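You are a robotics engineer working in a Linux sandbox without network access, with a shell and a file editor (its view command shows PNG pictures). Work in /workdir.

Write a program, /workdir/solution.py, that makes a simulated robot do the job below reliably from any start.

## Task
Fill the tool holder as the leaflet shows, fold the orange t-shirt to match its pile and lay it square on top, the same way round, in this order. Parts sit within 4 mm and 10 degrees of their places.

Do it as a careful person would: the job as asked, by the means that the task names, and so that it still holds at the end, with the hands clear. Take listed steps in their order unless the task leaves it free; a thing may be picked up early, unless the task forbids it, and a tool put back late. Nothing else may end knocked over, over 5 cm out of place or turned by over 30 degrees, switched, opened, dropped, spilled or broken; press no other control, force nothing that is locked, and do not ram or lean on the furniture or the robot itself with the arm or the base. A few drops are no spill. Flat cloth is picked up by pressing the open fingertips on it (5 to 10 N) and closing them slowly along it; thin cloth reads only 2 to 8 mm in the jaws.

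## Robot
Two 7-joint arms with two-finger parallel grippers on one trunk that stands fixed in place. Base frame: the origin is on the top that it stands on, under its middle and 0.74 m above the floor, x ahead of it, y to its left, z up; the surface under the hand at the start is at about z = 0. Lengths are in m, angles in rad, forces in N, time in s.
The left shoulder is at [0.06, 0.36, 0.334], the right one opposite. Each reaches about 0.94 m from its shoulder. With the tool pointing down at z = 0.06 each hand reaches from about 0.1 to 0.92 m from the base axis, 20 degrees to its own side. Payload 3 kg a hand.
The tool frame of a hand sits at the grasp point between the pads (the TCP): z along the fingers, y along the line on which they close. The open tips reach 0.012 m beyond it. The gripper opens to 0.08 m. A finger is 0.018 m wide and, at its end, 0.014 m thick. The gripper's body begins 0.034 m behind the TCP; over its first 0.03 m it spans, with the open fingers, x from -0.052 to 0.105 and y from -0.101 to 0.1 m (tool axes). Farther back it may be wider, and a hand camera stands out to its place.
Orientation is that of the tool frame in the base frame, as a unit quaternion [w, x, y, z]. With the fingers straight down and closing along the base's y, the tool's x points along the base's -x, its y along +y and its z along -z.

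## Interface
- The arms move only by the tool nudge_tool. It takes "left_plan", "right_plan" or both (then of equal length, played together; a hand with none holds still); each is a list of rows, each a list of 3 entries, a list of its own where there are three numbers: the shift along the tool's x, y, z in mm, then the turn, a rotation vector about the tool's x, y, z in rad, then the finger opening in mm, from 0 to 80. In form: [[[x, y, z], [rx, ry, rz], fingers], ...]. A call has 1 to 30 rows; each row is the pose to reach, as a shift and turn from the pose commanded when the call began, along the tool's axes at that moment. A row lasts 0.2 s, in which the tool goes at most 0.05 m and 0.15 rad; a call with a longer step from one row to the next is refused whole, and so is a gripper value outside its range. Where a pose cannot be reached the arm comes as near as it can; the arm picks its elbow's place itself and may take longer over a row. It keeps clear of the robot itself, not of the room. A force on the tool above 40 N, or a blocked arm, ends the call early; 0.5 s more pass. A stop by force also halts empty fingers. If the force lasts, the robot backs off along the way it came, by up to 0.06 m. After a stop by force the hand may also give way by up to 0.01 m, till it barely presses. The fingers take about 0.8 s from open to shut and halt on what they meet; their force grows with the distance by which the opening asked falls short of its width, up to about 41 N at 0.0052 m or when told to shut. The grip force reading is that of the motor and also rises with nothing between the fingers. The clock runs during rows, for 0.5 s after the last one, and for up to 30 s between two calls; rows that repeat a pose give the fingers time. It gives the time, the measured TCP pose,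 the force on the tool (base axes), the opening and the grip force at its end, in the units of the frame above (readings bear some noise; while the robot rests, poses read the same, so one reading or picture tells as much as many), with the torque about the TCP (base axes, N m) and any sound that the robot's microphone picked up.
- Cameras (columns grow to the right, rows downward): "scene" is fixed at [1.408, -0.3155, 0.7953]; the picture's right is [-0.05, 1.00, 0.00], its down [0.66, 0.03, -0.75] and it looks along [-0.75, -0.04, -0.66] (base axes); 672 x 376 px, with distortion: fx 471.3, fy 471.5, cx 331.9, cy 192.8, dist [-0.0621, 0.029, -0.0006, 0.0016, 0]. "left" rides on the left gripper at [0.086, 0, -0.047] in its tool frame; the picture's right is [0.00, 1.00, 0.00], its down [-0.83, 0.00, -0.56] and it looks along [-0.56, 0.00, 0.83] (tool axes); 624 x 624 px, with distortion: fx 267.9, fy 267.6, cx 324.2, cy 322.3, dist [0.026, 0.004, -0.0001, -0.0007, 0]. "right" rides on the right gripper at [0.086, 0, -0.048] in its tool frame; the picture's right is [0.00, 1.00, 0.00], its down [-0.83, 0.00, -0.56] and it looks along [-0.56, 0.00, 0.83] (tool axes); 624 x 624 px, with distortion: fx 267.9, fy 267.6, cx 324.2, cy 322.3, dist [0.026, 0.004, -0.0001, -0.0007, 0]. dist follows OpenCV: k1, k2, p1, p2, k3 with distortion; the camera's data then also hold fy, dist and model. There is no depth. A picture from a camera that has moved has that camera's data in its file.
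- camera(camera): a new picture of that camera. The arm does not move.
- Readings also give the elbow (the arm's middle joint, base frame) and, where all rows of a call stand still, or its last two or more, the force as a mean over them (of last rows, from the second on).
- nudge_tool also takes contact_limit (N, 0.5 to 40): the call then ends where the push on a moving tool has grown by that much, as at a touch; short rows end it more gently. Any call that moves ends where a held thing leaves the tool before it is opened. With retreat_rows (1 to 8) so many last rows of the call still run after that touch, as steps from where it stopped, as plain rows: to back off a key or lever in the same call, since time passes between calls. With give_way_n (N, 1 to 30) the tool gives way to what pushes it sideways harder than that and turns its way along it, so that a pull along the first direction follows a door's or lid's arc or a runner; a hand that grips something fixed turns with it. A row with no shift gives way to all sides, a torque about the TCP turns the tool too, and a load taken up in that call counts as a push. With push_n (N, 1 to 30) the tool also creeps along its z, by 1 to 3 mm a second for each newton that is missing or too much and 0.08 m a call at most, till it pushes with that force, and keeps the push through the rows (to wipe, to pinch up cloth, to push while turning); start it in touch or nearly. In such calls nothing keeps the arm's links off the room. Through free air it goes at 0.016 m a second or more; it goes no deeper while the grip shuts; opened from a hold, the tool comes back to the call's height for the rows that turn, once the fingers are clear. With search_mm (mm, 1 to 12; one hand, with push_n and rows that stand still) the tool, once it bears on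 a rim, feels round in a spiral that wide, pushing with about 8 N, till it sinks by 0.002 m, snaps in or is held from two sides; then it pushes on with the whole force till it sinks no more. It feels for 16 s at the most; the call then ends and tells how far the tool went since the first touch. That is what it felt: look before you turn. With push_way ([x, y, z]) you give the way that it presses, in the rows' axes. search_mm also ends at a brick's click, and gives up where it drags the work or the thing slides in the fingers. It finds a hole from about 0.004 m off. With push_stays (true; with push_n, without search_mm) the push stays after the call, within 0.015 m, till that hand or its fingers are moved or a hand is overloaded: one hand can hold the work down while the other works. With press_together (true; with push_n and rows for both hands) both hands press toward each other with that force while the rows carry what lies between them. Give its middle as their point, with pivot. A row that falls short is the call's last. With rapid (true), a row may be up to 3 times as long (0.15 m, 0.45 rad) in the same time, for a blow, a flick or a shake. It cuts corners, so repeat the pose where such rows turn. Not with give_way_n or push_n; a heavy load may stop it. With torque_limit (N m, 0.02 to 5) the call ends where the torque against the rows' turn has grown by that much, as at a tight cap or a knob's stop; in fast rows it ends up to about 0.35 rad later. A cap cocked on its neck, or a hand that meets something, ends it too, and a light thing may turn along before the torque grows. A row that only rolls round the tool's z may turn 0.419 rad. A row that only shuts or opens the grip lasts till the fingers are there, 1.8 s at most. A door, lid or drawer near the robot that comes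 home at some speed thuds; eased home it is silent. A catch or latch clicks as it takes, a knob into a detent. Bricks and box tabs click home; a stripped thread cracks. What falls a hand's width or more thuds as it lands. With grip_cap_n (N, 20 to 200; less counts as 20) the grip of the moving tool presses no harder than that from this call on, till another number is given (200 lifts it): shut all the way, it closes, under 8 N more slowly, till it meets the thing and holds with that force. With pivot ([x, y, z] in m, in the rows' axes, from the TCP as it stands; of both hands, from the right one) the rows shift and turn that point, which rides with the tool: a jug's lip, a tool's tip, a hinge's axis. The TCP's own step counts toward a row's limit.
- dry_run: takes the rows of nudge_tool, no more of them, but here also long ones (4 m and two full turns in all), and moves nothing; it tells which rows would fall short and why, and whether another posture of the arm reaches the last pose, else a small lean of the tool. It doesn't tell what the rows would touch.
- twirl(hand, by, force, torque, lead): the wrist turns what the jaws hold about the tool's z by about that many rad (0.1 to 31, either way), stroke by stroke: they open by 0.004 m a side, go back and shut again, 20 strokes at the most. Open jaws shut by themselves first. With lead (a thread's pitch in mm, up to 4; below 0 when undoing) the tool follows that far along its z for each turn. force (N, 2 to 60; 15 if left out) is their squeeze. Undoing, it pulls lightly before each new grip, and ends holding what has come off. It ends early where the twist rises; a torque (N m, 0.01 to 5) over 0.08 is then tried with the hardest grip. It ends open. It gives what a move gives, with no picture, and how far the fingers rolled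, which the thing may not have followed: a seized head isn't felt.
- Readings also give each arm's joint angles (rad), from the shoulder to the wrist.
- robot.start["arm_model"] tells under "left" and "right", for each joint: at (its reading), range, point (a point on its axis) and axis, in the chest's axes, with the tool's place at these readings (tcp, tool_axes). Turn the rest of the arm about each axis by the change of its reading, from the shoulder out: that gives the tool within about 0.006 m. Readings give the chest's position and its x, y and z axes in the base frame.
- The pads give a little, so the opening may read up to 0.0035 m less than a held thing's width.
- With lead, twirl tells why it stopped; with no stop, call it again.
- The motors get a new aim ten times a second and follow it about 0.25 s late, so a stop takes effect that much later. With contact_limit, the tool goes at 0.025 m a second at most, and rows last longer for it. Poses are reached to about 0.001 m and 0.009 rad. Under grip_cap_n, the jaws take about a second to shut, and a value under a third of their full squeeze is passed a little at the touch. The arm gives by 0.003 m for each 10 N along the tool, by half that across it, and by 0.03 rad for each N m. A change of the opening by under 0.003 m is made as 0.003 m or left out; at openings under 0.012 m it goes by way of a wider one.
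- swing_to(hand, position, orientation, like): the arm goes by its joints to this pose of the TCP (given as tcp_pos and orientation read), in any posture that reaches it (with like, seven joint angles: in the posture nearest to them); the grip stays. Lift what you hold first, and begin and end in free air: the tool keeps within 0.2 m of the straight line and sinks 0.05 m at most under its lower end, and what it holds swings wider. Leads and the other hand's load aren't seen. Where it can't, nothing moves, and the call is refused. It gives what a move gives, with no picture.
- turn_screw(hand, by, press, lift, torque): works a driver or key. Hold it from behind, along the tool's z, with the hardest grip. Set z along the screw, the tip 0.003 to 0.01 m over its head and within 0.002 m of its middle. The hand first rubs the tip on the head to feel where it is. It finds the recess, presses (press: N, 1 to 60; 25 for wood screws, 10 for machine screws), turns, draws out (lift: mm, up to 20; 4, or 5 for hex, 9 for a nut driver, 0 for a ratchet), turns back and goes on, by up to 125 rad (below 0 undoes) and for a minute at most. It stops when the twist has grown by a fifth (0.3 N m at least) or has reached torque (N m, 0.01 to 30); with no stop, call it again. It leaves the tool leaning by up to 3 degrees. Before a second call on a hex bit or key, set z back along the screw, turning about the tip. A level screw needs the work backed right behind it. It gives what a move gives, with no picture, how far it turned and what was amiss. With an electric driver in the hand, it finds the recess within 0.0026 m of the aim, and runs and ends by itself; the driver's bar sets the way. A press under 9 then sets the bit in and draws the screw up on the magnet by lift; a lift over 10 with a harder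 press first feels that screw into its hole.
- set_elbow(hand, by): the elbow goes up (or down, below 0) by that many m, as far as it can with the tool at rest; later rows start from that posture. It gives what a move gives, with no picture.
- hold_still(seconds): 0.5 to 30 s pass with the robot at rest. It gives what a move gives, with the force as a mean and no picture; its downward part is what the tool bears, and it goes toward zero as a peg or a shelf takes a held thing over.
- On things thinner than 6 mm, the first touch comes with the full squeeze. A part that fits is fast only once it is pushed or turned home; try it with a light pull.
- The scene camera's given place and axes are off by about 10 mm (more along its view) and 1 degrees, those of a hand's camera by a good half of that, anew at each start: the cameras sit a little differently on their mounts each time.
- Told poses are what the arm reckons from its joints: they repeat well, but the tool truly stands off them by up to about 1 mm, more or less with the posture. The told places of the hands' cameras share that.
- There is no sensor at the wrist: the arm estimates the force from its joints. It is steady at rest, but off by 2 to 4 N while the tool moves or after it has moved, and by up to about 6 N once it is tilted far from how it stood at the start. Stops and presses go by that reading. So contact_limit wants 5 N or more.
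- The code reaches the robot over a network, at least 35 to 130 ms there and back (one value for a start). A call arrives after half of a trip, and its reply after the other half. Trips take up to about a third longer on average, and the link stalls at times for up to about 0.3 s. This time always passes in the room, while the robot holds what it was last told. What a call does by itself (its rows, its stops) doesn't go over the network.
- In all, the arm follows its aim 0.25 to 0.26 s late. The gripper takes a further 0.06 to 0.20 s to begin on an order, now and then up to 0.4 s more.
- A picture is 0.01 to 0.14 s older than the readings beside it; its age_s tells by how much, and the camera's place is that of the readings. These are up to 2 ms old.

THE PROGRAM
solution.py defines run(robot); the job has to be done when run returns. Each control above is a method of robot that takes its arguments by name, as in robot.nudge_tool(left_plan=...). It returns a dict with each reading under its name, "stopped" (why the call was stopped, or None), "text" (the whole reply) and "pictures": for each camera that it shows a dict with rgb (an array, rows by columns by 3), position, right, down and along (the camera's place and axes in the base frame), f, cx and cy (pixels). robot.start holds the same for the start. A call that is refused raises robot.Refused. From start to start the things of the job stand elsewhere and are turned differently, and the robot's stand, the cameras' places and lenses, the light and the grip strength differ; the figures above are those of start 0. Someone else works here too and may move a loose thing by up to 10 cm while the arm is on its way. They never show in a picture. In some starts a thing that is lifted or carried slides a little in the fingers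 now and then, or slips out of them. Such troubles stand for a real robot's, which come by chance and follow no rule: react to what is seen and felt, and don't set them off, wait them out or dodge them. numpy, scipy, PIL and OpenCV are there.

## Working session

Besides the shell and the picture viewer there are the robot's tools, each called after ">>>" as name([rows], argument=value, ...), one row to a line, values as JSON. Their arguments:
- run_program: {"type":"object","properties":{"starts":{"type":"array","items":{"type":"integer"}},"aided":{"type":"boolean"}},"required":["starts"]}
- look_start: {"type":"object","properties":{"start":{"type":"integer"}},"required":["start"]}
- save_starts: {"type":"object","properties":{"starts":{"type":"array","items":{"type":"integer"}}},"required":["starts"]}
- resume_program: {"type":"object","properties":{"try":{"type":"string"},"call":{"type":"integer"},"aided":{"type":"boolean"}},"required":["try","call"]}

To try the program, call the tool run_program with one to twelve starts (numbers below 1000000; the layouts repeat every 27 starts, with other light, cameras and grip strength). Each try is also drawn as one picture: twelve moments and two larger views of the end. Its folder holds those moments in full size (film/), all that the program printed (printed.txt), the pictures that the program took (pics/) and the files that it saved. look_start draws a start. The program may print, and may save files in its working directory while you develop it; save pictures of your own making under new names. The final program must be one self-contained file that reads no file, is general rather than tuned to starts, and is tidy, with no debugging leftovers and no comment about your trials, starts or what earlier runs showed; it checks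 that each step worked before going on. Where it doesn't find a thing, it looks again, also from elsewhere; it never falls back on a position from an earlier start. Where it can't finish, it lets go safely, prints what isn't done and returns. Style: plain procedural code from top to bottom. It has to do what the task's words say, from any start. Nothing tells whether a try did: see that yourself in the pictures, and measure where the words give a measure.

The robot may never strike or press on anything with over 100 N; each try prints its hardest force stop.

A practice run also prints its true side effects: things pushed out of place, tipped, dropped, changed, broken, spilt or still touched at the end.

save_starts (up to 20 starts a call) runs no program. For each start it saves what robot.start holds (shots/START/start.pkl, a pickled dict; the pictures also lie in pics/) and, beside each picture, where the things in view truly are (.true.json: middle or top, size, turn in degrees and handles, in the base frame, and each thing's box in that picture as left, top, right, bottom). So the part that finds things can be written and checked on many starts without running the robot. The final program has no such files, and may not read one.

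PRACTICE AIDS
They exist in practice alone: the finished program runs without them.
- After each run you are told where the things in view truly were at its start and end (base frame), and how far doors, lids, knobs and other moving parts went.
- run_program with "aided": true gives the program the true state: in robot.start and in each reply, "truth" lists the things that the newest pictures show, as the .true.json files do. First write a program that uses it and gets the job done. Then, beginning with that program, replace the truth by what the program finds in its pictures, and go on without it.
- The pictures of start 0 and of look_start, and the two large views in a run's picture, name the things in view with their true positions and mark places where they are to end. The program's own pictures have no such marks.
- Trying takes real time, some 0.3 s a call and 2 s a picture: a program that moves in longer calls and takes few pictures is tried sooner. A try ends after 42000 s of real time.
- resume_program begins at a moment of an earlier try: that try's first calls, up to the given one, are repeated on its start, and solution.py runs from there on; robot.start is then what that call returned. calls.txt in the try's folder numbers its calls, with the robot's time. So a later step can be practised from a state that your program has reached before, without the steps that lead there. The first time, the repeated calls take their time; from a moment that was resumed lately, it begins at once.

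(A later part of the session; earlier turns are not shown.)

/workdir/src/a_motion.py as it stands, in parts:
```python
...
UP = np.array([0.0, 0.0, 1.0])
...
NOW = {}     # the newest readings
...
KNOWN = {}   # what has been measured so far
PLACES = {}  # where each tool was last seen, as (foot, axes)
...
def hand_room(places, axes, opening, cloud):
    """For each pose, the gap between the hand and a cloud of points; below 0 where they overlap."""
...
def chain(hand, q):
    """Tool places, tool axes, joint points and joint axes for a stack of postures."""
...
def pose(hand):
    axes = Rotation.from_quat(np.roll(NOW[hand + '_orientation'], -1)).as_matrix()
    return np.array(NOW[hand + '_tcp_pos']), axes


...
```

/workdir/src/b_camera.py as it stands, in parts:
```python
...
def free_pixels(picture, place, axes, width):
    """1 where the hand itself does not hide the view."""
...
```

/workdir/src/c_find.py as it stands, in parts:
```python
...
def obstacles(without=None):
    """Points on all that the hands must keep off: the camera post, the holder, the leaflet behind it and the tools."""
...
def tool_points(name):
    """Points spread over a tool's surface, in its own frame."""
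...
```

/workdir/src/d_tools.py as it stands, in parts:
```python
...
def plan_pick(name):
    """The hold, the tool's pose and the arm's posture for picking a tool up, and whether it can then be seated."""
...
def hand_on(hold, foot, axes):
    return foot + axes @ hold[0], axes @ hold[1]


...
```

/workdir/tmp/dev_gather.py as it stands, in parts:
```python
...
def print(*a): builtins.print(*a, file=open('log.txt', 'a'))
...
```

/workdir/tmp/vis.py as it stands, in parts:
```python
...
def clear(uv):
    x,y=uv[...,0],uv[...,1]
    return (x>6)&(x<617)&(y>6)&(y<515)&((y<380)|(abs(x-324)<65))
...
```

```bash
cd /workdir; cat > tmp/dd.py <<'E'
import sys,glob,pickle,time; sys.path.insert(0,'/workdir/tmp')
exec(''.join(open(f).read() for f in sorted(glob.glob('/workdir/src/[a-y]_*.py'))))
np.set_printoptions(linewidth=200,suppress=True,precision=4)
def load(f):
    d=pickle.load(open(glob.glob('/workdir/runs/'+f+'*.pkl')[0] if not f.startswith('/') else f,'rb'))
    NOW.clear(); NOW.update(d['now']); KNOWN.clear(); KNOWN.update(d['known']); PLACES.clear(); PLACES.update(d['places'])
    p=d['picture']
    if 'free' not in p: p['free']=free_pixels(p,*pose('right'),NOW['right_width'])
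    return d
def true_thing(name): return next((t for t in NOW['truth'] if t['name']==name),None)
def save(f,im): cv2.imwrite(f,im[...,::-1])
E
python3 - <<'E'
import sys; sys.path.insert(0,'tmp')
from dd import *
for f in ('034_start16/17','033_start7/14','034_start10/14','034_start5/14'):
    d=load(f); q=np.array([NOW['right_joint angles']]); tips,tool,pts,h=chain('right',q)
    print(f,q[0],'tcp z',tips[0,2],'wrist',pts[0,5],'hinge6',h[0,5],'elbow z',pts[0,3,2],'z',tool[0,:,2])
d=load('034_start15/12'); hold,(foot,axes),q,direct=plan_pick('plumb bob'); place,hand=hand_on(hold,foot,axes); print(place,hand.round(2),direct)
for n in PLACES:
    c=tool_points(n)@PLACES[n][1].T+PLACES[n][0]; print(n,[hand_room(place[None]+z*UP,hand[None],40.8,c).round(4) for z in (0,0.008)])
PLACES.clear(); print([hand_room(place[None]+z*UP,hand[None],40.8,obstacles()) for z in (0,0.008)])
E
ls runs/034_start16/film runs/034_start15/film | head -30 | tr '\n' ' '
```

```text
034_start16/17 [-0.031  0.586  0.009  2.169 -2.182  1.229 -0.319] tcp z 0.12113400760354359 wrist [ 0.5245 -0.3702  0.2271] hinge6 [-0.7718 -0.5543 -0.3116] elbow z 0.5516653915768258 z [ 0.6088 -0.7856 -0.1106]
033_start7/14 [-0.042  0.578  0.021  2.169 -2.176  1.234 -0.33 ] tcp z 0.12577926427552816 wrist [ 0.5254 -0.3701  0.2308] hinge6 [-0.7727 -0.5466 -0.3227] elbow z 0.5535698201897236 z [ 0.6037 -0.7899 -0.1075]
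034_start10/14 [-0.04   0.579  0.017  2.168 -2.171  1.236 -0.335] tcp z 0.12612856714815546 wrist [ 0.5257 -0.371   0.2307] hinge6 [-0.776  -0.5419 -0.3227] elbow z 0.5533465357493209 z [ 0.5984 -0.7942 -0.1054]
034_start5/14 [ 0.094  0.852 -0.049  1.541 -1.047  1.566 -0.695] tcp z 0.12636161818822977 wrist [ 0.673  -0.325   0.2552] hinge6 [-0.6623  0.4381 -0.6078] elbow z 0.47999297427655274 z [-0.3081 -0.8987 -0.3121]
[ 0.7466 -0.331   0.0164] [[ 0.71  0.66  0.26]
 [ 0.62 -0.75  0.22]
 [ 0.34  0.   -0.94]] False
plumb bob [array([0.0061], dtype=float32), array([0.0061], dtype=float32)]
chalk flask [array([0.0344], dtype=float32), array([0.0344], dtype=float32)]
chalk reel [array([0.0584], dtype=float32), array([0.0652], dtype=float32)]
pocket tape [array([0.0041], dtype=float32), array([0.0059], dtype=float32)]
white crayon [array([0.1011], dtype=float32), array([0.1038], dtype=float32)]
black crayon [array([0.0842], dtype=float32), array([0.0859], dtype=float32)]
[array([0.0201], dtype=float32), array([0.0228], dtype=float32)]
runs/034_start15/film: 00_0s.png 01_12s.png 02_31s.png 03_43s.png 04_60s.png 05_72s.png 06_90s.png 07_101s.png 08_119s.png 09_134s.png 10_159s.png 11_170s.png  runs/034_start16/film: 00_0s.png 01_13s.png 02_27s.png 03_38s.png 04_50s.png 05_61s.png 06_71s.png 07_84s.png 08_94s.png 09_105s.png 10_119s.png 11_130s.png 
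```

```bash
cd /workdir; grep "search right\|shut right" runs/028_start2/printed.txt | cut -c1-90; python3 - <<'E'
import sys; sys.path.insert(0,'tmp')
from dd import *
ims=[]
for f in sorted(glob.glob('runs/030_start2/0[012]*.pkl')):
    p=list(pickle.load(open(f,'rb'))['pictures'].values())[0]; ims.append(cv2.resize(p['rgb'][60:460,112:512],(540,540),interpolation=cv2.INTER_CUBIC))
save('tmp/o.png',np.hstack(ims))
E
```

```text
shut right uvz [ 0.3571 -0.7099  0.0164] F [-0.8, -1.9, 1.0] w 0.0185 g 22.0 q [-0.302, 1.
search right uvz [ 0.1107 -0.9249  0.0838] F [-8.3, -9.8, 10.5] w 0.0185 g 22.2 q [-0.222,
shut right uvz [ 0.2968 -0.6585  0.0164] F [-0.2, -2.2, -0.1] w 0.0185 g 22.2 q [-0.36, 1.
search right uvz [ 0.1105 -0.8773  0.085 ] F [-0.8, -10.8, 7.9] w 0.0185 g 22.2 q [-0.204,
shut right uvz [ 0.3265 -0.7616  0.0166] F [-1.0, -0.9, 0.2] w 0.0286 g 21.8 q [-0.372, 1.
search right uvz [ 0.1095 -0.8354  0.075 ] F [-0.5, -2.4, 6.0] w 0.0286 g 22.3 q [-0.187, 
```

View /workdir/tmp/o.png

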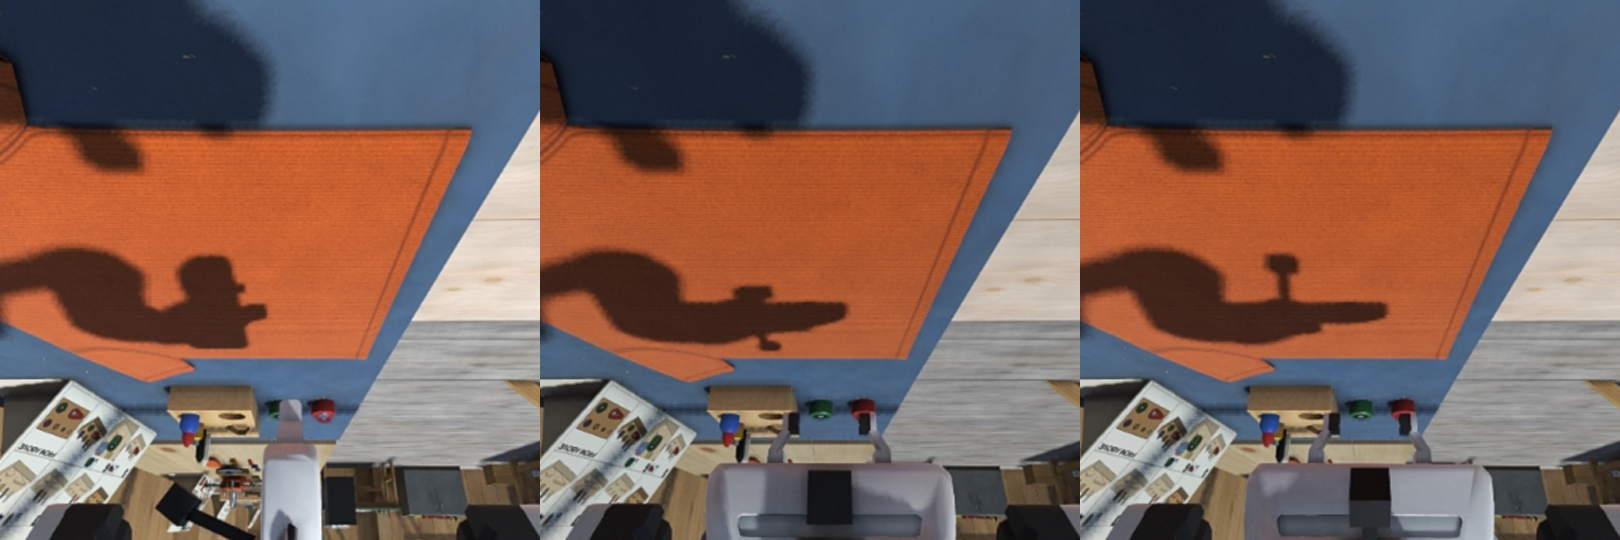

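```bash
cd /workdir; ls; wc -l src/*.py tmp/dev_gather.py; ls runs | tail -30
```

```text
pics
runs
shots
solution.py
src
start0
tmp
  237 src/a_motion.py
   94 src/b_camera.py
  226 src/c_find.py
  218 src/d_tools.py
   79 tmp/dev_gather.py
  854 total
024_start2
025_start2
026_start2
027_start2
028_start2
029_start2
030_start2
031_start2
032_start1
032_start13
033_start0
033_start3
033_start4
033_start5
033_start6
033_start7
033_start8
033_start9
034_start1
034_start10
034_start11
034_start12
034_start13
034_start14
034_start15
034_start16
034_start17
034_start18
034_start19
034_start5
```

```bash
cd /workdir; cat src/a_motion.py src/b_camera.py
```

```text
"""Fills the tool holder as the leaflet shows, then folds the t-shirt and lays it on its pile."""
import time

import cv2
import numpy as np
from scipy.ndimage import gaussian_filter1d, map_coordinates
from scipy.optimize import least_squares, minimize
from scipy.spatial.transform import Rotation

UP = np.array([0.0, 0.0, 1.0])
HANDS = ('left', 'right')
NOW = {}     # the newest readings
GRIP = {}    # the opening last asked of each hand, in mm
KNOWN = {}   # what has been measured so far
PLACES = {}  # where each tool was last seen, as (foot, axes)


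# ---------------------------------------------------------------- geometry

def turn(axis, degrees):
    return Rotation.from_rotvec(np.radians(degrees) * np.asarray(axis, float) / np.linalg.norm(axis)).as_matrix()


def heading(direction):
    return np.degrees(np.arctan2(direction[1], direction[0]))


def down(yaw, lean=0.0):
    """Tool axes with the fingers down and the camera looking toward yaw; lean swings the fingers that way."""
    return turn(UP, yaw) @ turn([0, 1, 0], -lean) @ np.diag([-1.0, 1.0, -1.0])


def angle_between(axes, other):
    return np.degrees(Rotation.from_matrix(axes.T @ other).magnitude())


def ramp(x, zero, one):
    return np.clip((x - zero) / (one - zero), 0, 1)


def grid(xs, ys):
    return np.dstack(np.meshgrid(xs, ys))


def at_height(points, z):
    return np.concatenate([points[..., :2], np.full(points.shape[:-1] + (1,), z)], -1)


def ring(radius, z, corners=20):
    w = np.pi / 2 + np.arange(corners) * 2 * np.pi / corners
    return np.c_[radius * np.cos(w), radius * np.sin(w), np.full(corners, z)]


# ---------------------------------------------------------------- the arms' shape and joints

def hand_boxes(opening):
    """Fingers, palm, camera and flange as (low corner, high corner) in the tool frame."""
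    y = opening / 2000
    finger = np.array([[[-0.009, y, -0.009], [0.009, y + 0.014, 0.012]],
                       [[-0.01, y + 0.002, -0.02], [0.01, y + 0.02, -0.009]],
                       [[-0.011, y + 0.004, -0.036], [0.011, y + 0.027, -0.02]]])
    body = [[[-0.021, -0.102, -0.16], [0.021, 0.102, -0.034]], [[0.07, -0.015, -0.087], [0.11, 0.015, -0.036]],
            [[0.02, -0.008, -0.1], [0.08, 0.008, -0.07]], [[-0.046, -0.046, -0.24], [0.046, 0.046, -0.108]]]
    return np.concatenate([finger, np.sort(finger * [1, -1, 1], 1), body])


def box_corners(box):
    return np.array(np.meshgrid(*box.T)).reshape(3, -1).T


def hand_room(places, axes, opening, cloud):
    """For each pose, the gap between the hand and a cloud of points; below 0 where they overlap."""
    cloud = cloud[np.linalg.norm(cloud - places.mean(0), axis=1) < 0.27 + np.ptp(places, axis=0).max()]
    local = ((cloud - places[:, None]) @ axes).astype(np.float32).transpose(2, 0, 1)
    gaps = [np.max([np.maximum(a - x, x - b) for x, a, b in zip(local, low, high)], 0).min(1, initial=1)
            for low, high in hand_boxes(opening).astype(np.float32)]
    return np.min(gaps, 0)


def lowest_point(axes, opening):
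    """How far the hand reaches below its grasp point."""
    return -min((box_corners(box) @ axes[2]).min() for box in hand_boxes(opening))


def chain(hand, q):
    """Tool places, tool axes, joint points and joint axes for a stack of postures."""
    model = KNOWN['arms'][hand]
    axes, shift = np.tile(np.eye(3), (len(q), 1, 1)), np.tile(NOW['chest position'], (len(q), 1))
    points, hinges = [], []
    for point, hinge, change in zip(np.array(model['point']), np.array(model['axis']), (q - model['at']).T):
        points.append(axes @ point + shift)
        hinges.append(axes @ hinge)
        axes = axes @ Rotation.from_rotvec(change[:, None] * hinge / np.linalg.norm(hinge)).as_matrix()
        shift = points[-1] - axes @ point
    return axes @ model['tcp'] + shift, axes @ np.transpose(model['tool_axes']), np.stack(points, 1), np.stack(hinges, 1)


def arm_room(hand, q, cloud):
    """For each posture, the gap between the elbow, forearm or wrist and a cloud of points or the bench."""
    tips, tool, points, hinges = chain(hand, q)
    elbow, wrist, side = points[:, 3], points[:, 5], hinges[:, 5] * 0.06
    balls = np.stack([elbow, (2 * elbow + wrist) / 3, (elbow + 2 * wrist) / 3, wrist + side, wrist - side,
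                      tips - 0.21 * tool[:, :, 2]], 1)
    squares = (balls ** 2).sum(2)[..., None] - 2 * balls @ cloud.T + (cloud ** 2).sum(1)
    return np.minimum(np.sqrt(abs(squares.min((1, 2)))), balls[..., 2].min(1)) - 0.065


def joint_range(hand):
    low, high = np.array(KNOWN['arms'][hand]['range']).T
    low[3] = 0.45  # a straighter elbow gains no reach
    return low, high


def strain(hand, q):
    low, high = joint_range(hand)
    near_stops = np.maximum(0.4 - np.minimum(q - low, high - q), 0)
    return 10 * (near_stops ** 2).sum(-1) + 0.15 * q[..., 2] ** 2 + 0.02 * q[..., 4] ** 2


def solve(hand, places, axes, q, easing=45):
    """Postures that reach the poses, found from the postures q, and by how much they miss."""
    low, high = joint_range(hand)
    for k in range(easing + 15):
        tips, tool, points, hinges = chain(hand, q)
        miss = np.c_[places - tips, 0.3 * Rotation.from_matrix(axes @ tool.transpose(0, 2, 1)).as_rotvec()]
        rates = np.concatenate([np.cross(hinges, tips[:, None] - points), 0.3 * hinges], 2)
        free = np.clip(np.minimum(q - low, high - q) / 0.15, 0.02, 1)
        ease = 4 * free * (k < easing) * np.stack([strain(hand, q - d) - strain(hand, q + d) for d in np.eye(7) / 100], 1)
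        weighted = rates * free[..., None]
        rest = miss[..., None] - rates.transpose(0, 2, 1) @ ease[..., None]
        step = ease + (weighted @ np.linalg.solve(rates.transpose(0, 2, 1) @ weighted + 2e-4 * np.eye(6), rest))[..., 0]
        q = np.clip(q + step / np.maximum(1, abs(step).max(1, keepdims=True) / 0.3), low + 0.02, high - 0.02)
    return q, np.linalg.norm(miss, axis=1)


def postures(hand, places, axes, cloud):
    """The easiest posture for each pose and its cost; a cost over 2 means that the pose is out of reach."""
    model = KNOWN['arms'][hand]
    wrists = places - 0.21 * axes[:, :, 2] - model['point'][0]
    bearings = model['axis'][0][2] * np.arctan2(wrists[:, 1], wrists[:, 0])
    seeds = np.array([[-0.7 * swivel, 0.6, swivel, 1.7, -0.6 * swivel, 0.9, roll]
                      for swivel in (0, -0.8, 0.8) for roll in (-0.8, -2.9, 1.3)])
    q = (seeds + bearings[:, None, None] * np.eye(7)[0]).reshape(-1, 7)
    q, miss = solve(hand, places.repeat(len(seeds), 0), axes.repeat(len(seeds), 0), q)
    cost = strain(hand, q) + 2000 * np.maximum(miss - 5e-4, 0) + 2.5 * ramp(arm_room(hand, q, cloud), 0.02, 0)
    cost = cost.reshape(len(places), -1)
    return q.reshape(len(places), -1, 7)[np.arange(len(places)), cost.argmin(1)], cost.min(1)


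# ---------------------------------------------------------------- moving

def pose(hand):
    axes = Rotation.from_quat(np.roll(NOW[hand + '_orientation'], -1)).as_matrix()
    return np.array(NOW[hand + '_tcp_pos']), axes


def play(robot, paths, **options):
    """Runs paths of (place, axes, opening) rows, one for each hand. Tells whether they ran to their end."""
    for first in range(0, len(next(iter(paths.values()))), 30):
        plans = {}
        for hand, path in paths.items():
            origin, frame = pose(hand)
            plans[hand + '_plan'] = [[((place - origin) @ frame * 1000).tolist(),
                                      Rotation.from_matrix(frame.T @ axes).as_rotvec().tolist(), float(opening)]
                                     for place, axes, opening in path[first:first + 30]]
            GRIP[hand] = plans[hand + '_plan'][-1][2]
        NOW.update(robot.nudge_tool(**plans, **options))
        misses = [np.linalg.norm(pose(hand)[0] - path[first:first + 30][-1][0]) for hand, path in paths.items()]
        if NOW['stopped'] or max(misses) > 0.015:
            return False
    return True


def rows_through(ways, step):
    """Even rows from where the hands are through their (place, axes, opening) way points."""
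    paths = {hand: [(*pose(hand), GRIP[hand])] for hand in ways}
    for goals in zip(*ways.values()):
        legs = [(path[-1], goal) for path, goal in zip(paths.values(), goals)]
        count = 1 + int(max(max(np.linalg.norm(b[0] - a[0]) / step, angle_between(a[1], b[1]) / 7) for a, b in legs))
        for path, (a, b) in zip(paths.values(), legs):
            twist = Rotation.from_matrix(a[1].T @ b[1]).as_rotvec()
            path += [(a[0] + t * (b[0] - a[0]), a[1] @ Rotation.from_rotvec(t * twist).as_matrix(), b[2])
                     for t in np.arange(1, count + 1) / count]
    return {hand: path[1:] for hand, path in paths.items()}


def move(robot, hand, place, axes=None, opening=None, step=0.03, **options):
    goal = place, pose(hand)[1] if axes is None else axes, GRIP[hand] if opening is None else opening
    return play(robot, rows_through({hand: [goal]}, step), **options)


def set_fingers(robot, hand, opening):
    return play(robot, {hand: [(*pose(hand), opening)]})


def rise(robot, hand, z):
    place = pose(hand)[0]
    return place[2] > z - 0.005 or move(robot, hand, at_height(place, z))


def swing(robot, hand, q):
    """Goes straight through the joints' angles to a posture, in shorter swings if a long one is refused."""
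    start = np.array(NOW[hand + '_joint angles'])
    return swing_in_parts(robot, hand, start, q, 3)


def swing_in_parts(robot, hand, start, q, halvings):
    (place,), (axes,) = chain(hand, q[None])[:2]
    quaternion = np.roll(Rotation.from_matrix(axes).as_quat(), 1)
    if abs(q - start).max() < 2 or not halvings:
        try:
            NOW.update(robot.swing_to(hand=hand, position=place.tolist(), orientation=quaternion.tolist(), like=q.tolist()))
            return not NOW['stopped']
        except robot.Refused:
            if not halvings:
                return False
    middle = (start + q) / 2
    return swing_in_parts(robot, hand, start, middle, halvings - 1) and swing_in_parts(robot, hand, middle, q, halvings - 1)


def travel(robot, hand, place, axes, cloud, q=None, load=None):
    """Goes to a pose in free air, as low as the things in the cloud allow; load holds points of what is carried."""
    if q is None:
        q = postures(hand, place[None], axes[None], cloud)[0][0]
    origin, frame = pose(hand)
    load = np.zeros((1, 3)) if load is None else load
    for z in np.arange(0.06, 0.4, 0.03):
        ends = np.array([at_height(p, max(p[2], z)) for p in (origin, place)])
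        first, last = solve(hand, ends, np.array([frame, axes]), np.array([NOW[hand + '_joint angles'], q]), 5)[0]
        way = np.linspace(first, last, 25)
        places, turns = chain(hand, way)[:2]
        carried = (load @ turns.transpose(0, 2, 1) + places[:, None]).reshape(-1, 3)
        room = min(hand_room(places, turns, 80, cloud).min(), arm_room(hand, way, cloud).min(), carried[:, 2].min() - 0.01,
                   np.linalg.norm(carried[::7, None] - cloud, axis=2).min())
        if room > 0.018:
            break
    return rise(robot, hand, z) and swing(robot, hand, last) and move(robot, hand, place, axes)


# ---------------------------------------------------------------- the hand camera

def mounted(picture, mount):
    """The picture with its camera's place and axes set right by a small shift and turn on the mount."""
    axes = np.array([picture['right'], picture['down'], picture['along']])
    return dict(picture, place=picture['position'] + mount[:3] @ axes, axes=cv2.Rodrigues(mount[3:6])[0] @ axes)


def project(picture, points):
    local = (points - picture['place']) @ picture['axes'].T
    x, y = np.moveaxis(local[..., :2] / np.maximum(local[..., 2:], 1e-3), -1, 0)
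    k1, k2, p1, p2, k3 = picture['dist']
    r = np.minimum(x * x + y * y, 4)
    bend = 1 + r * (k1 + r * (k2 + r * k3))
    return np.stack([(x * bend + 2 * p1 * x * y + p2 * (r + 2 * x * x)) * picture['f'] + picture['cx'],
                     (y * bend + 2 * p2 * x * y + p1 * (r + 2 * y * y)) * picture['fy'] + picture['cy']], -1)


def sample(image, pixels):
    return cv2.remap(image, np.atleast_2d(pixels).astype(np.float32).reshape(len(pixels), -1, 2), None, cv2.INTER_LINEAR)


def tones(rgb):
    """Warmth, greenness and lightness of each pixel; shade changes the first two little."""
    red, green, blue = np.log(cv2.GaussianBlur(rgb.astype(np.float32), (0, 0), 0.7) + 4).transpose(2, 0, 1)
    return np.dstack([red - blue, green - (red + blue) / 2, (red + green + blue) / 3])


def bench_tone(picture):
    """The tone of the blue bench where it is lit."""
    pixels = tones(picture['rgb'])[picture['free'] > 0]
    pixels = pixels[(pixels[:, 0] < -0.1) & (abs(pixels[:, 1]) < 0.12)]
    return np.median(pixels[pixels[:, 2] > np.percentile(pixels[:, 2], 97) - 0.35], 0)


def free_pixels(picture, place, axes, width):
    """1 where the hand itself does not hide the view."""
    hidden = np.zeros(picture['rgb'].shape[:2], np.uint8)
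    for box in hand_boxes(width * 1000)[:6]:
        pixels = project(picture, box_corners(box) @ axes.T + place)
        cv2.fillConvexPoly(hidden, cv2.convexHull(pixels.astype(np.int32)), 1)
    hidden[530:] = 1
    return 1 - cv2.dilate(hidden, np.ones((11, 11)), borderValue=1).astype(np.float32)


def photo(robot):
    time.sleep(0.3)
    picture = mounted(robot.camera(camera='right')['pictures']['right'], KNOWN['mount'])
    picture['free'] = free_pixels(picture, *pose('right'), NOW['right_width'])
    return picture


def colours(picture):
    """How surely each pixel has each of the colours that matter, from 0 to 1."""
    warm, green, light = (tones(picture['rgb']) - KNOWN['bench']).astype(np.float32).transpose(2, 0, 1)
    shade = np.minimum(light, 0)
    return {'grey': ramp(warm - 0.12 * shade, 0.14, 0.3) * ramp(warm, 0.75, 0.58) * ramp(abs(green), 0.14, 0.08),
            'red': ramp(-green - 0.1 * warm, 0.04, 0.14) * ramp(warm, 0.1, 0.4),
            'brass': ramp(green - 0.06 * warm, 0.04, 0.12) * ramp(warm, 0.5, 0.9),
            'blue': ramp(warm - 0.1 * shade, -0.28, -0.52),
            'green': ramp(green, 0.06, 0.18) * ramp(warm, 0.8, 0.55),
            'lit': ramp(light, -1.9, -1.1), 'light': light}


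def cover(row_sums, pixels):
    """The sum of a map, given by its running sums along the rows, over the hull of some pixels, and the hull's area."""
    hull = cv2.convexHull(pixels.astype(np.float32))[:, 0]
    hull = np.roll(hull, -hull[:, 1].argmin(), 0)
    k = hull[:, 1].argmax()
    pitch = (hull[k, 1] - hull[0, 1]) / 60
    y = hull[0, 1] + pitch * (np.arange(60) + 0.5)
    x = np.array([np.interp(y, side[:, 1], side[:, 0]) for side in (hull[:k + 1], np.vstack([hull[k:], hull[:1]])[::-1])])
    sums = map_coordinates(row_sums, [np.array([y, y]), np.clip(x - 0.5, 0, row_sums.shape[1] - 1)], order=1)
    return (sums[0] - sums[1]).sum() * pitch, max((x[0] - x[1]).sum() * pitch, 1)


def edges_near(picture, points, tangents, reach):
    """For each point of an outline the pixel of the nearest sharp edge, the edge's normal and whether there is one."""
    pixels = project(picture, points)
    along = project(picture, points + 1e-3 * tangents) - pixels
    along /= np.linalg.norm(along, axis=1, keepdims=True) + 1e-9
    normals = np.c_[along[:, 1], -along[:, 0]]
    steps = np.arange(-reach - 2, reach + 2.1, 0.5)
    image = picture['rgb'].astype(np.float32)
    profile = sum(sample(image, (pixels + k * along)[:, None] + steps[:, None] * normals[:, None]) for k in (-1, 0, 1)) / 3
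    slope = np.linalg.norm(gaussian_filter1d(profile, 1.5, axis=1, order=1), axis=2)
    peaks = (slope >= np.roll(slope, 1, 1)) & (slope > np.roll(slope, -1, 1)) & (abs(steps) <= reach)
    score = peaks * slope / (np.linalg.norm(gaussian_filter1d(profile, 6, axis=1), axis=2) + 25) * (1 - (steps / reach) ** 2 / 2)
    rows, best = np.arange(len(points)), np.clip(score.argmax(1), 1, len(steps) - 2)
    before, peak, after = (slope[rows, best + k] for k in (-1, 0, 1))
    offsets = steps[best] + 0.25 * (before - after) / np.minimum(before - 2 * peak + after, -1e-6)
    return pixels + offsets[:, None] * normals, normals, (score[rows, best] > 0.02) & (sample(picture['free'], pixels)[:, 0] > 0.9)
```

```bash
cd /workdir; cat src/c_find.py
```

```text
# ---------------------------------------------------------------- finding the holder

# The holder's frame has x from the row of holes toward the pockets and y from the crayons toward the flask.
BLOCK = np.array([0.0775, 0.110, 0.050])  # half width, half length, height
# Each tool in the leaflet's order: the middle of its hole, the hole's radius and the height of its floor.
SEATS = {'white crayon': (-0.0425, -0.0851, 0.0101, 0.008), 'black crayon': (-0.0425, -0.0381, 0.0101, 0.008),
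         'plumb bob': (-0.0425, 0.015, 0.0147, 0.004), 'chalk flask': (-0.0425, 0.075, 0.0186, 0.008),
         'chalk reel': (0.0375, -0.0203, 0.027, 0.037), 'pocket tape': (0.0375, 0.070, 0.0266, 0.037)}
LOOKOUTS = [(0.68, -0.42, 0), (0.62, -0.2, 0), (0.72, -0.5, 135), (0.7, -0.3, 135), (0.5, -0.35, 45)]  # x, y, yaw


def on_holder(points, holder=None):
    x, y, yaw = KNOWN['holder'] if holder is None else holder
    return np.asarray(points) @ turn(UP, np.degrees(yaw)).T + [x, y, 0]


def holder_outline():
    """Points on the rims of the block and its holes, and the rims' directions there."""
    corners = np.array([[-1, -1, 1], [1, -1, 1], [1, 1, 1], [-1, 1, 1]]) * BLOCK
    curves = [np.linspace(corners[k - 1], corners[k], 26)[1:-1] for k in range(4)]
    for name, (x, y, radius, _) in SEATS.items():
        rim = ring(radius, BLOCK[2]) + [x, y, 0]
        if name == 'chalk reel':
            curves += [np.linspace((x + side * 0.0257, y - 0.0084, BLOCK[2]), (x + side * 0.009, y - 0.0727, BLOCK[2]), 10)[1:-1]
                       for side in (-1, 1)]
            rim = np.roll(rim, 5, 0)[:11]
        curves.append(rim)
    tangents = np.vstack([np.gradient(curve, axis=0, edge_order=2) for curve in curves])
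    return np.vstack(curves), tangents / np.linalg.norm(tangents, axis=1, keepdims=True)


def spot_holder(picture, middle, span, yaws):
    """The best match of a wooden block with a row of dark holes, as (score, (x, y, yaw))."""
    count = int(span / 0.002) + 75
    offsets = grid(*[np.arange(-count, count + 1) * 0.002] * 2)
    pixels = project(picture, at_height(offsets + middle[:2], BLOCK[2]))
    warm, _, light = sample(tones(picture['rgb']), pixels).transpose(2, 0, 1)
    free = sample(picture['free'], pixels)
    wood = np.clip(warm / 0.3, -1, 1) * free
    dark = np.clip((cv2.GaussianBlur(light, (0, 0), 7) - cv2.GaussianBlur(light, (0, 0), 1.5)) / 0.35, -1, 1) * free
    matches = []
    for yaw in yaws:
        local = offsets[count - 75:count + 76, count - 75:count + 76] @ turn(UP, np.degrees(yaw))[:2, :2]
        outside = (abs(local) - BLOCK[:2]).max(2)
        rim = 1.0 * (abs(outside + 0.0075) < 0.0075) - (abs(outside - 0.0125) < 0.0075)
        holes = [np.linalg.norm(local - [x, y], axis=2) < 0.7 * radius for x, y, radius, _ in list(SEATS.values())[:4]]
        score = cv2.filter2D(wood, -1, rim / abs(rim).sum()) + cv2.filter2D(dark, -1, sum(k / k.sum() for k in holes) / 4)
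        score = score[75:-75, 75:-75]
        matches.append((score.max(), np.r_[offsets[75:-75, 75:-75].reshape(-1, 2)[score.argmax()] + middle[:2], yaw]))
    return max(matches, key=lambda match: match[0])


def calibrate(pictures, holder):
    """Fits the camera's mount and the holder's pose to the holder's rims; also gives the share of them that fit."""
    play_in_mount = np.array([0.006, 0.006, 0.01, 0.01, 0.01, 0.01])
    seen = [project(picture, at_height(spot_holder(picture, holder, 0.04, holder[2] + np.radians([-4, -2, 0, 2, 4]))[1], BLOCK[2]))
            for picture in pictures]

    def middle_misses(x):
        return np.concatenate([project(mounted(picture, x), at_height(x[6:], BLOCK[2])) - pixel
                               for picture, pixel in zip(pictures, seen)] + [3 * x[:6] / play_in_mount])

    def rim_misses(x):
        return np.concatenate([((project(mounted(picture, x), on_holder(points, x[6:])) - pixels) * normals).sum(1)[good]
                               for picture, (pixels, normals, good) in zip(pictures, edges)] + [0.3 * x[:6] / play_in_mount])

    points, tangents = holder_outline()
    x = np.r_[least_squares(middle_misses, np.r_[np.zeros(6), holder[:2]], x_scale=0.01).x, holder[2]]
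    for reach in (12, 9, 6, 4, 3, 2):
        edges = [edges_near(mounted(picture, x), on_holder(points, x[6:]), on_holder(tangents, (0, 0, x[8])), reach)
                 for picture in pictures]
        fit = least_squares(rim_misses, x, loss='cauchy', f_scale=max(0.4, reach / 6), x_scale=0.01)
        x = fit.x
    return x[:6], x[6:], np.sum(abs(fit.fun) < 0.7) / len(pictures) / len(points)


def obstacles(without=None):
    """Points on all that the hands must keep off: the camera post, the holder, the leaflet behind it and the tools."""
    clouds = [np.vstack([ring(0.045 if z < 0.1 else 0.025, z, 8) for z in np.arange(0, 0.8, 0.03)]) + [0.007, -0.007, 0]]
    if 'holder' in KNOWN:
        top = at_height(grid(np.linspace(-1, 1, 17), np.linspace(-1, 1, 23)).reshape(-1, 2), 1.0) * BLOCK
        y, z = grid(np.arange(-0.35, 0.24, 0.02), np.arange(0, 0.28, 0.02)).reshape(-1, 2).T
        clouds += [on_holder(top), on_holder(np.c_[-0.115 - 0.6 * z, y, z])]
    return np.vstack(clouds + [tool_points(name) @ axes.T + foot for name, (foot, axes) in PLACES.items() if name != without])


def find_holder(robot):
    """Finds the holder and, from several views of it, how the camera sits on the hand."""
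    for x, y, yaw in LOOKOUTS:
        travel(robot, 'right', np.array([x, y, 0.25]), down(yaw), obstacles())
        pictures = [photo(robot)]
        score, holder = spot_holder(pictures[0], np.array([x, y]), 0.25, np.radians(np.arange(0, 360, 5)))
        if score < 0.6:
            continue
        KNOWN['holder'] = holder
        for side in (-90, 0, 90):
            travel(robot, 'right', at_height(holder, 0.16), down(np.degrees(holder[2]) + side), obstacles())
            pictures.append(photo(robot))
        mount, holder, share = calibrate(pictures, holder)
        if share > 0.5:
            KNOWN.update(mount=mount, holder=holder, bench=bench_tone(pictures[0]))
            return spot_tools(mounted(pictures[0], mount), SEATS)
    raise RuntimeError('the holder was not found')


# ---------------------------------------------------------------- finding the tools

def lathed(corners, *profile):
    return np.array([ring(radius, z, corners) for radius, z in profile])


# Each tool as it stands in the holder: convex parts, given as stacks of rings, by their colours.
# The reel's x points to its round end.
CRAYON = lathed(6, (0.0098, 0), (0.0098, 0.097), (0.003, 0.112))
TEARDROP = np.vstack([np.roll(ring(0.026, 0, 24), 13, 0)[:15], [[-0.072, 0.008, 0], [-0.072, -0.008, 0]]])
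PARTS = {'white crayon': {'grey': CRAYON}, 'black crayon': {'grey': CRAYON},
         'plumb bob': {'brass': lathed(6, (0.001, 0), (0.0143, 0.028), (0.0143, 0.072), (0.007, 0.079)),
                       'grey': lathed(12, (0.005, 0.079), (0.005, 0.089))},
         'chalk flask': {'blue': lathed(20, (0.018, 0), (0.018, 0.064), (0.013, 0.074)),
                         'red': lathed(20, (0.0105, 0.074), (0.0105, 0.084), (0.003, 0.102))},
         'chalk reel': {'red': np.array([TEARDROP, TEARDROP + [0, 0, 0.0275]]), 'grey': lathed(20, (0.012, 0.031))},
         'pocket tape': {'green': lathed(24, (0.026, 0), (0.026, 0.026), (0.023, 0.029)), 'grey': lathed(20, (0.017, 0.03))}}
RODS = ('white crayon', 'black crayon', 'plumb bob')


def body(name):
    return next(iter(PARTS[name].values())).reshape(-1, 3)


def tool_points(name):
    """Points spread over a tool's surface, in its own frame."""
    clouds = []
    for part in PARTS[name].values():
        rings = np.concatenate([part, part[-1:] * [0, 0, 1]])
        clouds += [np.linspace(a, b, 2 + int(abs(a - b).max() / 0.01)).reshape(-1, 3) for a, b in zip(rings, rings[1:])]
    cloud = np.vstack(clouds)
    return cloud[np.unique(np.round(cloud / 0.005), axis=0, return_index=True)[1]]


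def resting(name, x, lying, z):
    """The pose of a tool that stands or lies at the height z with its middle and yaw given by x."""
    axes = turn(UP, np.degrees(x[2]))
    if lying:
        axes = axes @ np.array([[0, 0, 1], [0, -1, 0], [1, 0, 0]])
    middle = axes @ (body(name).min(0) + body(name).max(0)) / 2
    return np.array([x[0] - middle[0], x[1] - middle[1], z - (body(name) @ axes[2]).min()]), axes


def evidence(name, picture, hues):
    """For each part of a tool, the row sums of a map: 1 where its colour shows, -1 where it plainly does not."""
    maps = {}
    for colour in PARTS[name]:
        others = sum(hues[other] for other in PARTS[name] if other != colour) if not maps else 0
        against = np.clip(1 - hues[colour] - others, 0, 1) * (0.15 + 0.85 * hues['lit'])
        maps[colour] = np.cumsum((hues[colour] - against) * picture['free'], 1)
    return maps


def fit_to(name, picture, maps, foot, axes):
    return sum(cover(maps[colour], project(picture, part.reshape(-1, 3) @ axes.T + foot))[0] for colour, part in PARTS[name].items())


def best_fit(score, x, steps):
    simplex = np.vstack([x, x + np.diag(steps)])
    return minimize(lambda x: -score(x), x, method='Nelder-Mead', options={'initial_simplex': simplex, 'xatol': 2e-4, 'fatol': 0.3, 'maxfev': 250}).x


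def likeness(name, picture, maps, foot, axes):
    """How well a tool at this pose explains the picture: near 1 where its colours fill its outline and end there."""
    inside, areas, around, margins = 0, 0, 0, 0
    for colour, part in PARTS[name].items():
        pixels = project(picture, part.reshape(-1, 3) @ axes.T + foot)
        margin = ring(0.005 * picture['f'] / np.linalg.norm(foot - picture['place']), 0, 8)[:, :2]
        (total, area), (wider, wider_area) = cover(maps[colour], pixels), cover(maps[colour], (pixels[:, None] + margin).reshape(-1, 2))
        inside, areas, around, margins = inside + total, areas + area, around + wider - total, margins + wider_area - area
    return inside / areas - max(around / max(margins, 1) + 0.5, 0)


def paleness(picture, hues, foot, axes):
    """How much lighter a lying crayon is than the ground beside it."""
    line = foot + np.linspace(0.01, 0.1, 15)[:, None] * axes[:, 2]
    top, left, right = (sample(hues['light'], project(picture, line + offset))[:, 0]
                        for offset in (0.008 * UP, 0.017 * axes[:, 1], -0.017 * axes[:, 1]))
    return np.median(top - np.maximum(left, right))


def candidates(name, picture, hues, lying, z):
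    """Spots at the height z where a tool's colour gathers."""
    local = at_height(grid(np.arange(-0.2, 0.4, 0.003), np.arange(-0.33, 0.6, 0.003)), z + (0.01 if lying else 0.025))
    spots = on_holder(local)
    top = sample(hues[next(iter(PARTS[name]))] * picture['free'], project(picture, spots))
    blobs = cv2.GaussianBlur(top, (0, 0), 5) - cv2.GaussianBlur(top, (0, 0), 15)
    over_holder = (abs(local[..., :2]) < BLOCK[:2]).all(2)
    peaks = (blobs == cv2.dilate(blobs, np.ones((9, 9)))) & (blobs > 0.04) & (over_holder == (z > 0))
    peaks &= (local[..., 0] > -0.12) | (local[..., 1] > 0.25)
    return spots[peaks][np.argsort(-blobs[peaks])[:6]]


def spot_tool(name, picture, hues):
    """The pose in which a loose tool shows best in the picture, as (likeness, (foot, axes))."""
    maps, matches = evidence(name, picture, hues), [(0, None)]
    for lying in [True] if name in RODS else [False, True] if name == 'chalk flask' else [False]:
        halves = np.linspace(0, 2 * np.pi, 25)[:-1].reshape(2, -1) if lying or name == 'chalk reel' else [[0]]
        for z in (0, BLOCK[2]):
            def score(x):
                return fit_to(name, picture, maps, *resting(name, x, lying, z))

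            for spot in candidates(name, picture, hues, lying, z):
                fits = [best_fit(score, max((np.r_[spot[:2], yaw] for yaw in yaws), key=score), [0.008, 0.008, 0.15]) for yaws in halves]
                place = resting(name, max(fits, key=score), lying, z)
                if 'crayon' not in name or (paleness(picture, hues, *place) > 0) == (name == 'white crayon'):
                    matches.append((likeness(name, picture, maps, *place), place))
    return max(matches, key=lambda match: match[0])


def spot_tools(picture, names):
    """Notes where those tools are that the picture shows, and tells which they are."""
    hues, found = colours(picture), []
    for name in names:
        score, place = spot_tool(name, picture, hues)
        if score > 0.45:
            PLACES[name] = place
            found.append(name)
    return found
```

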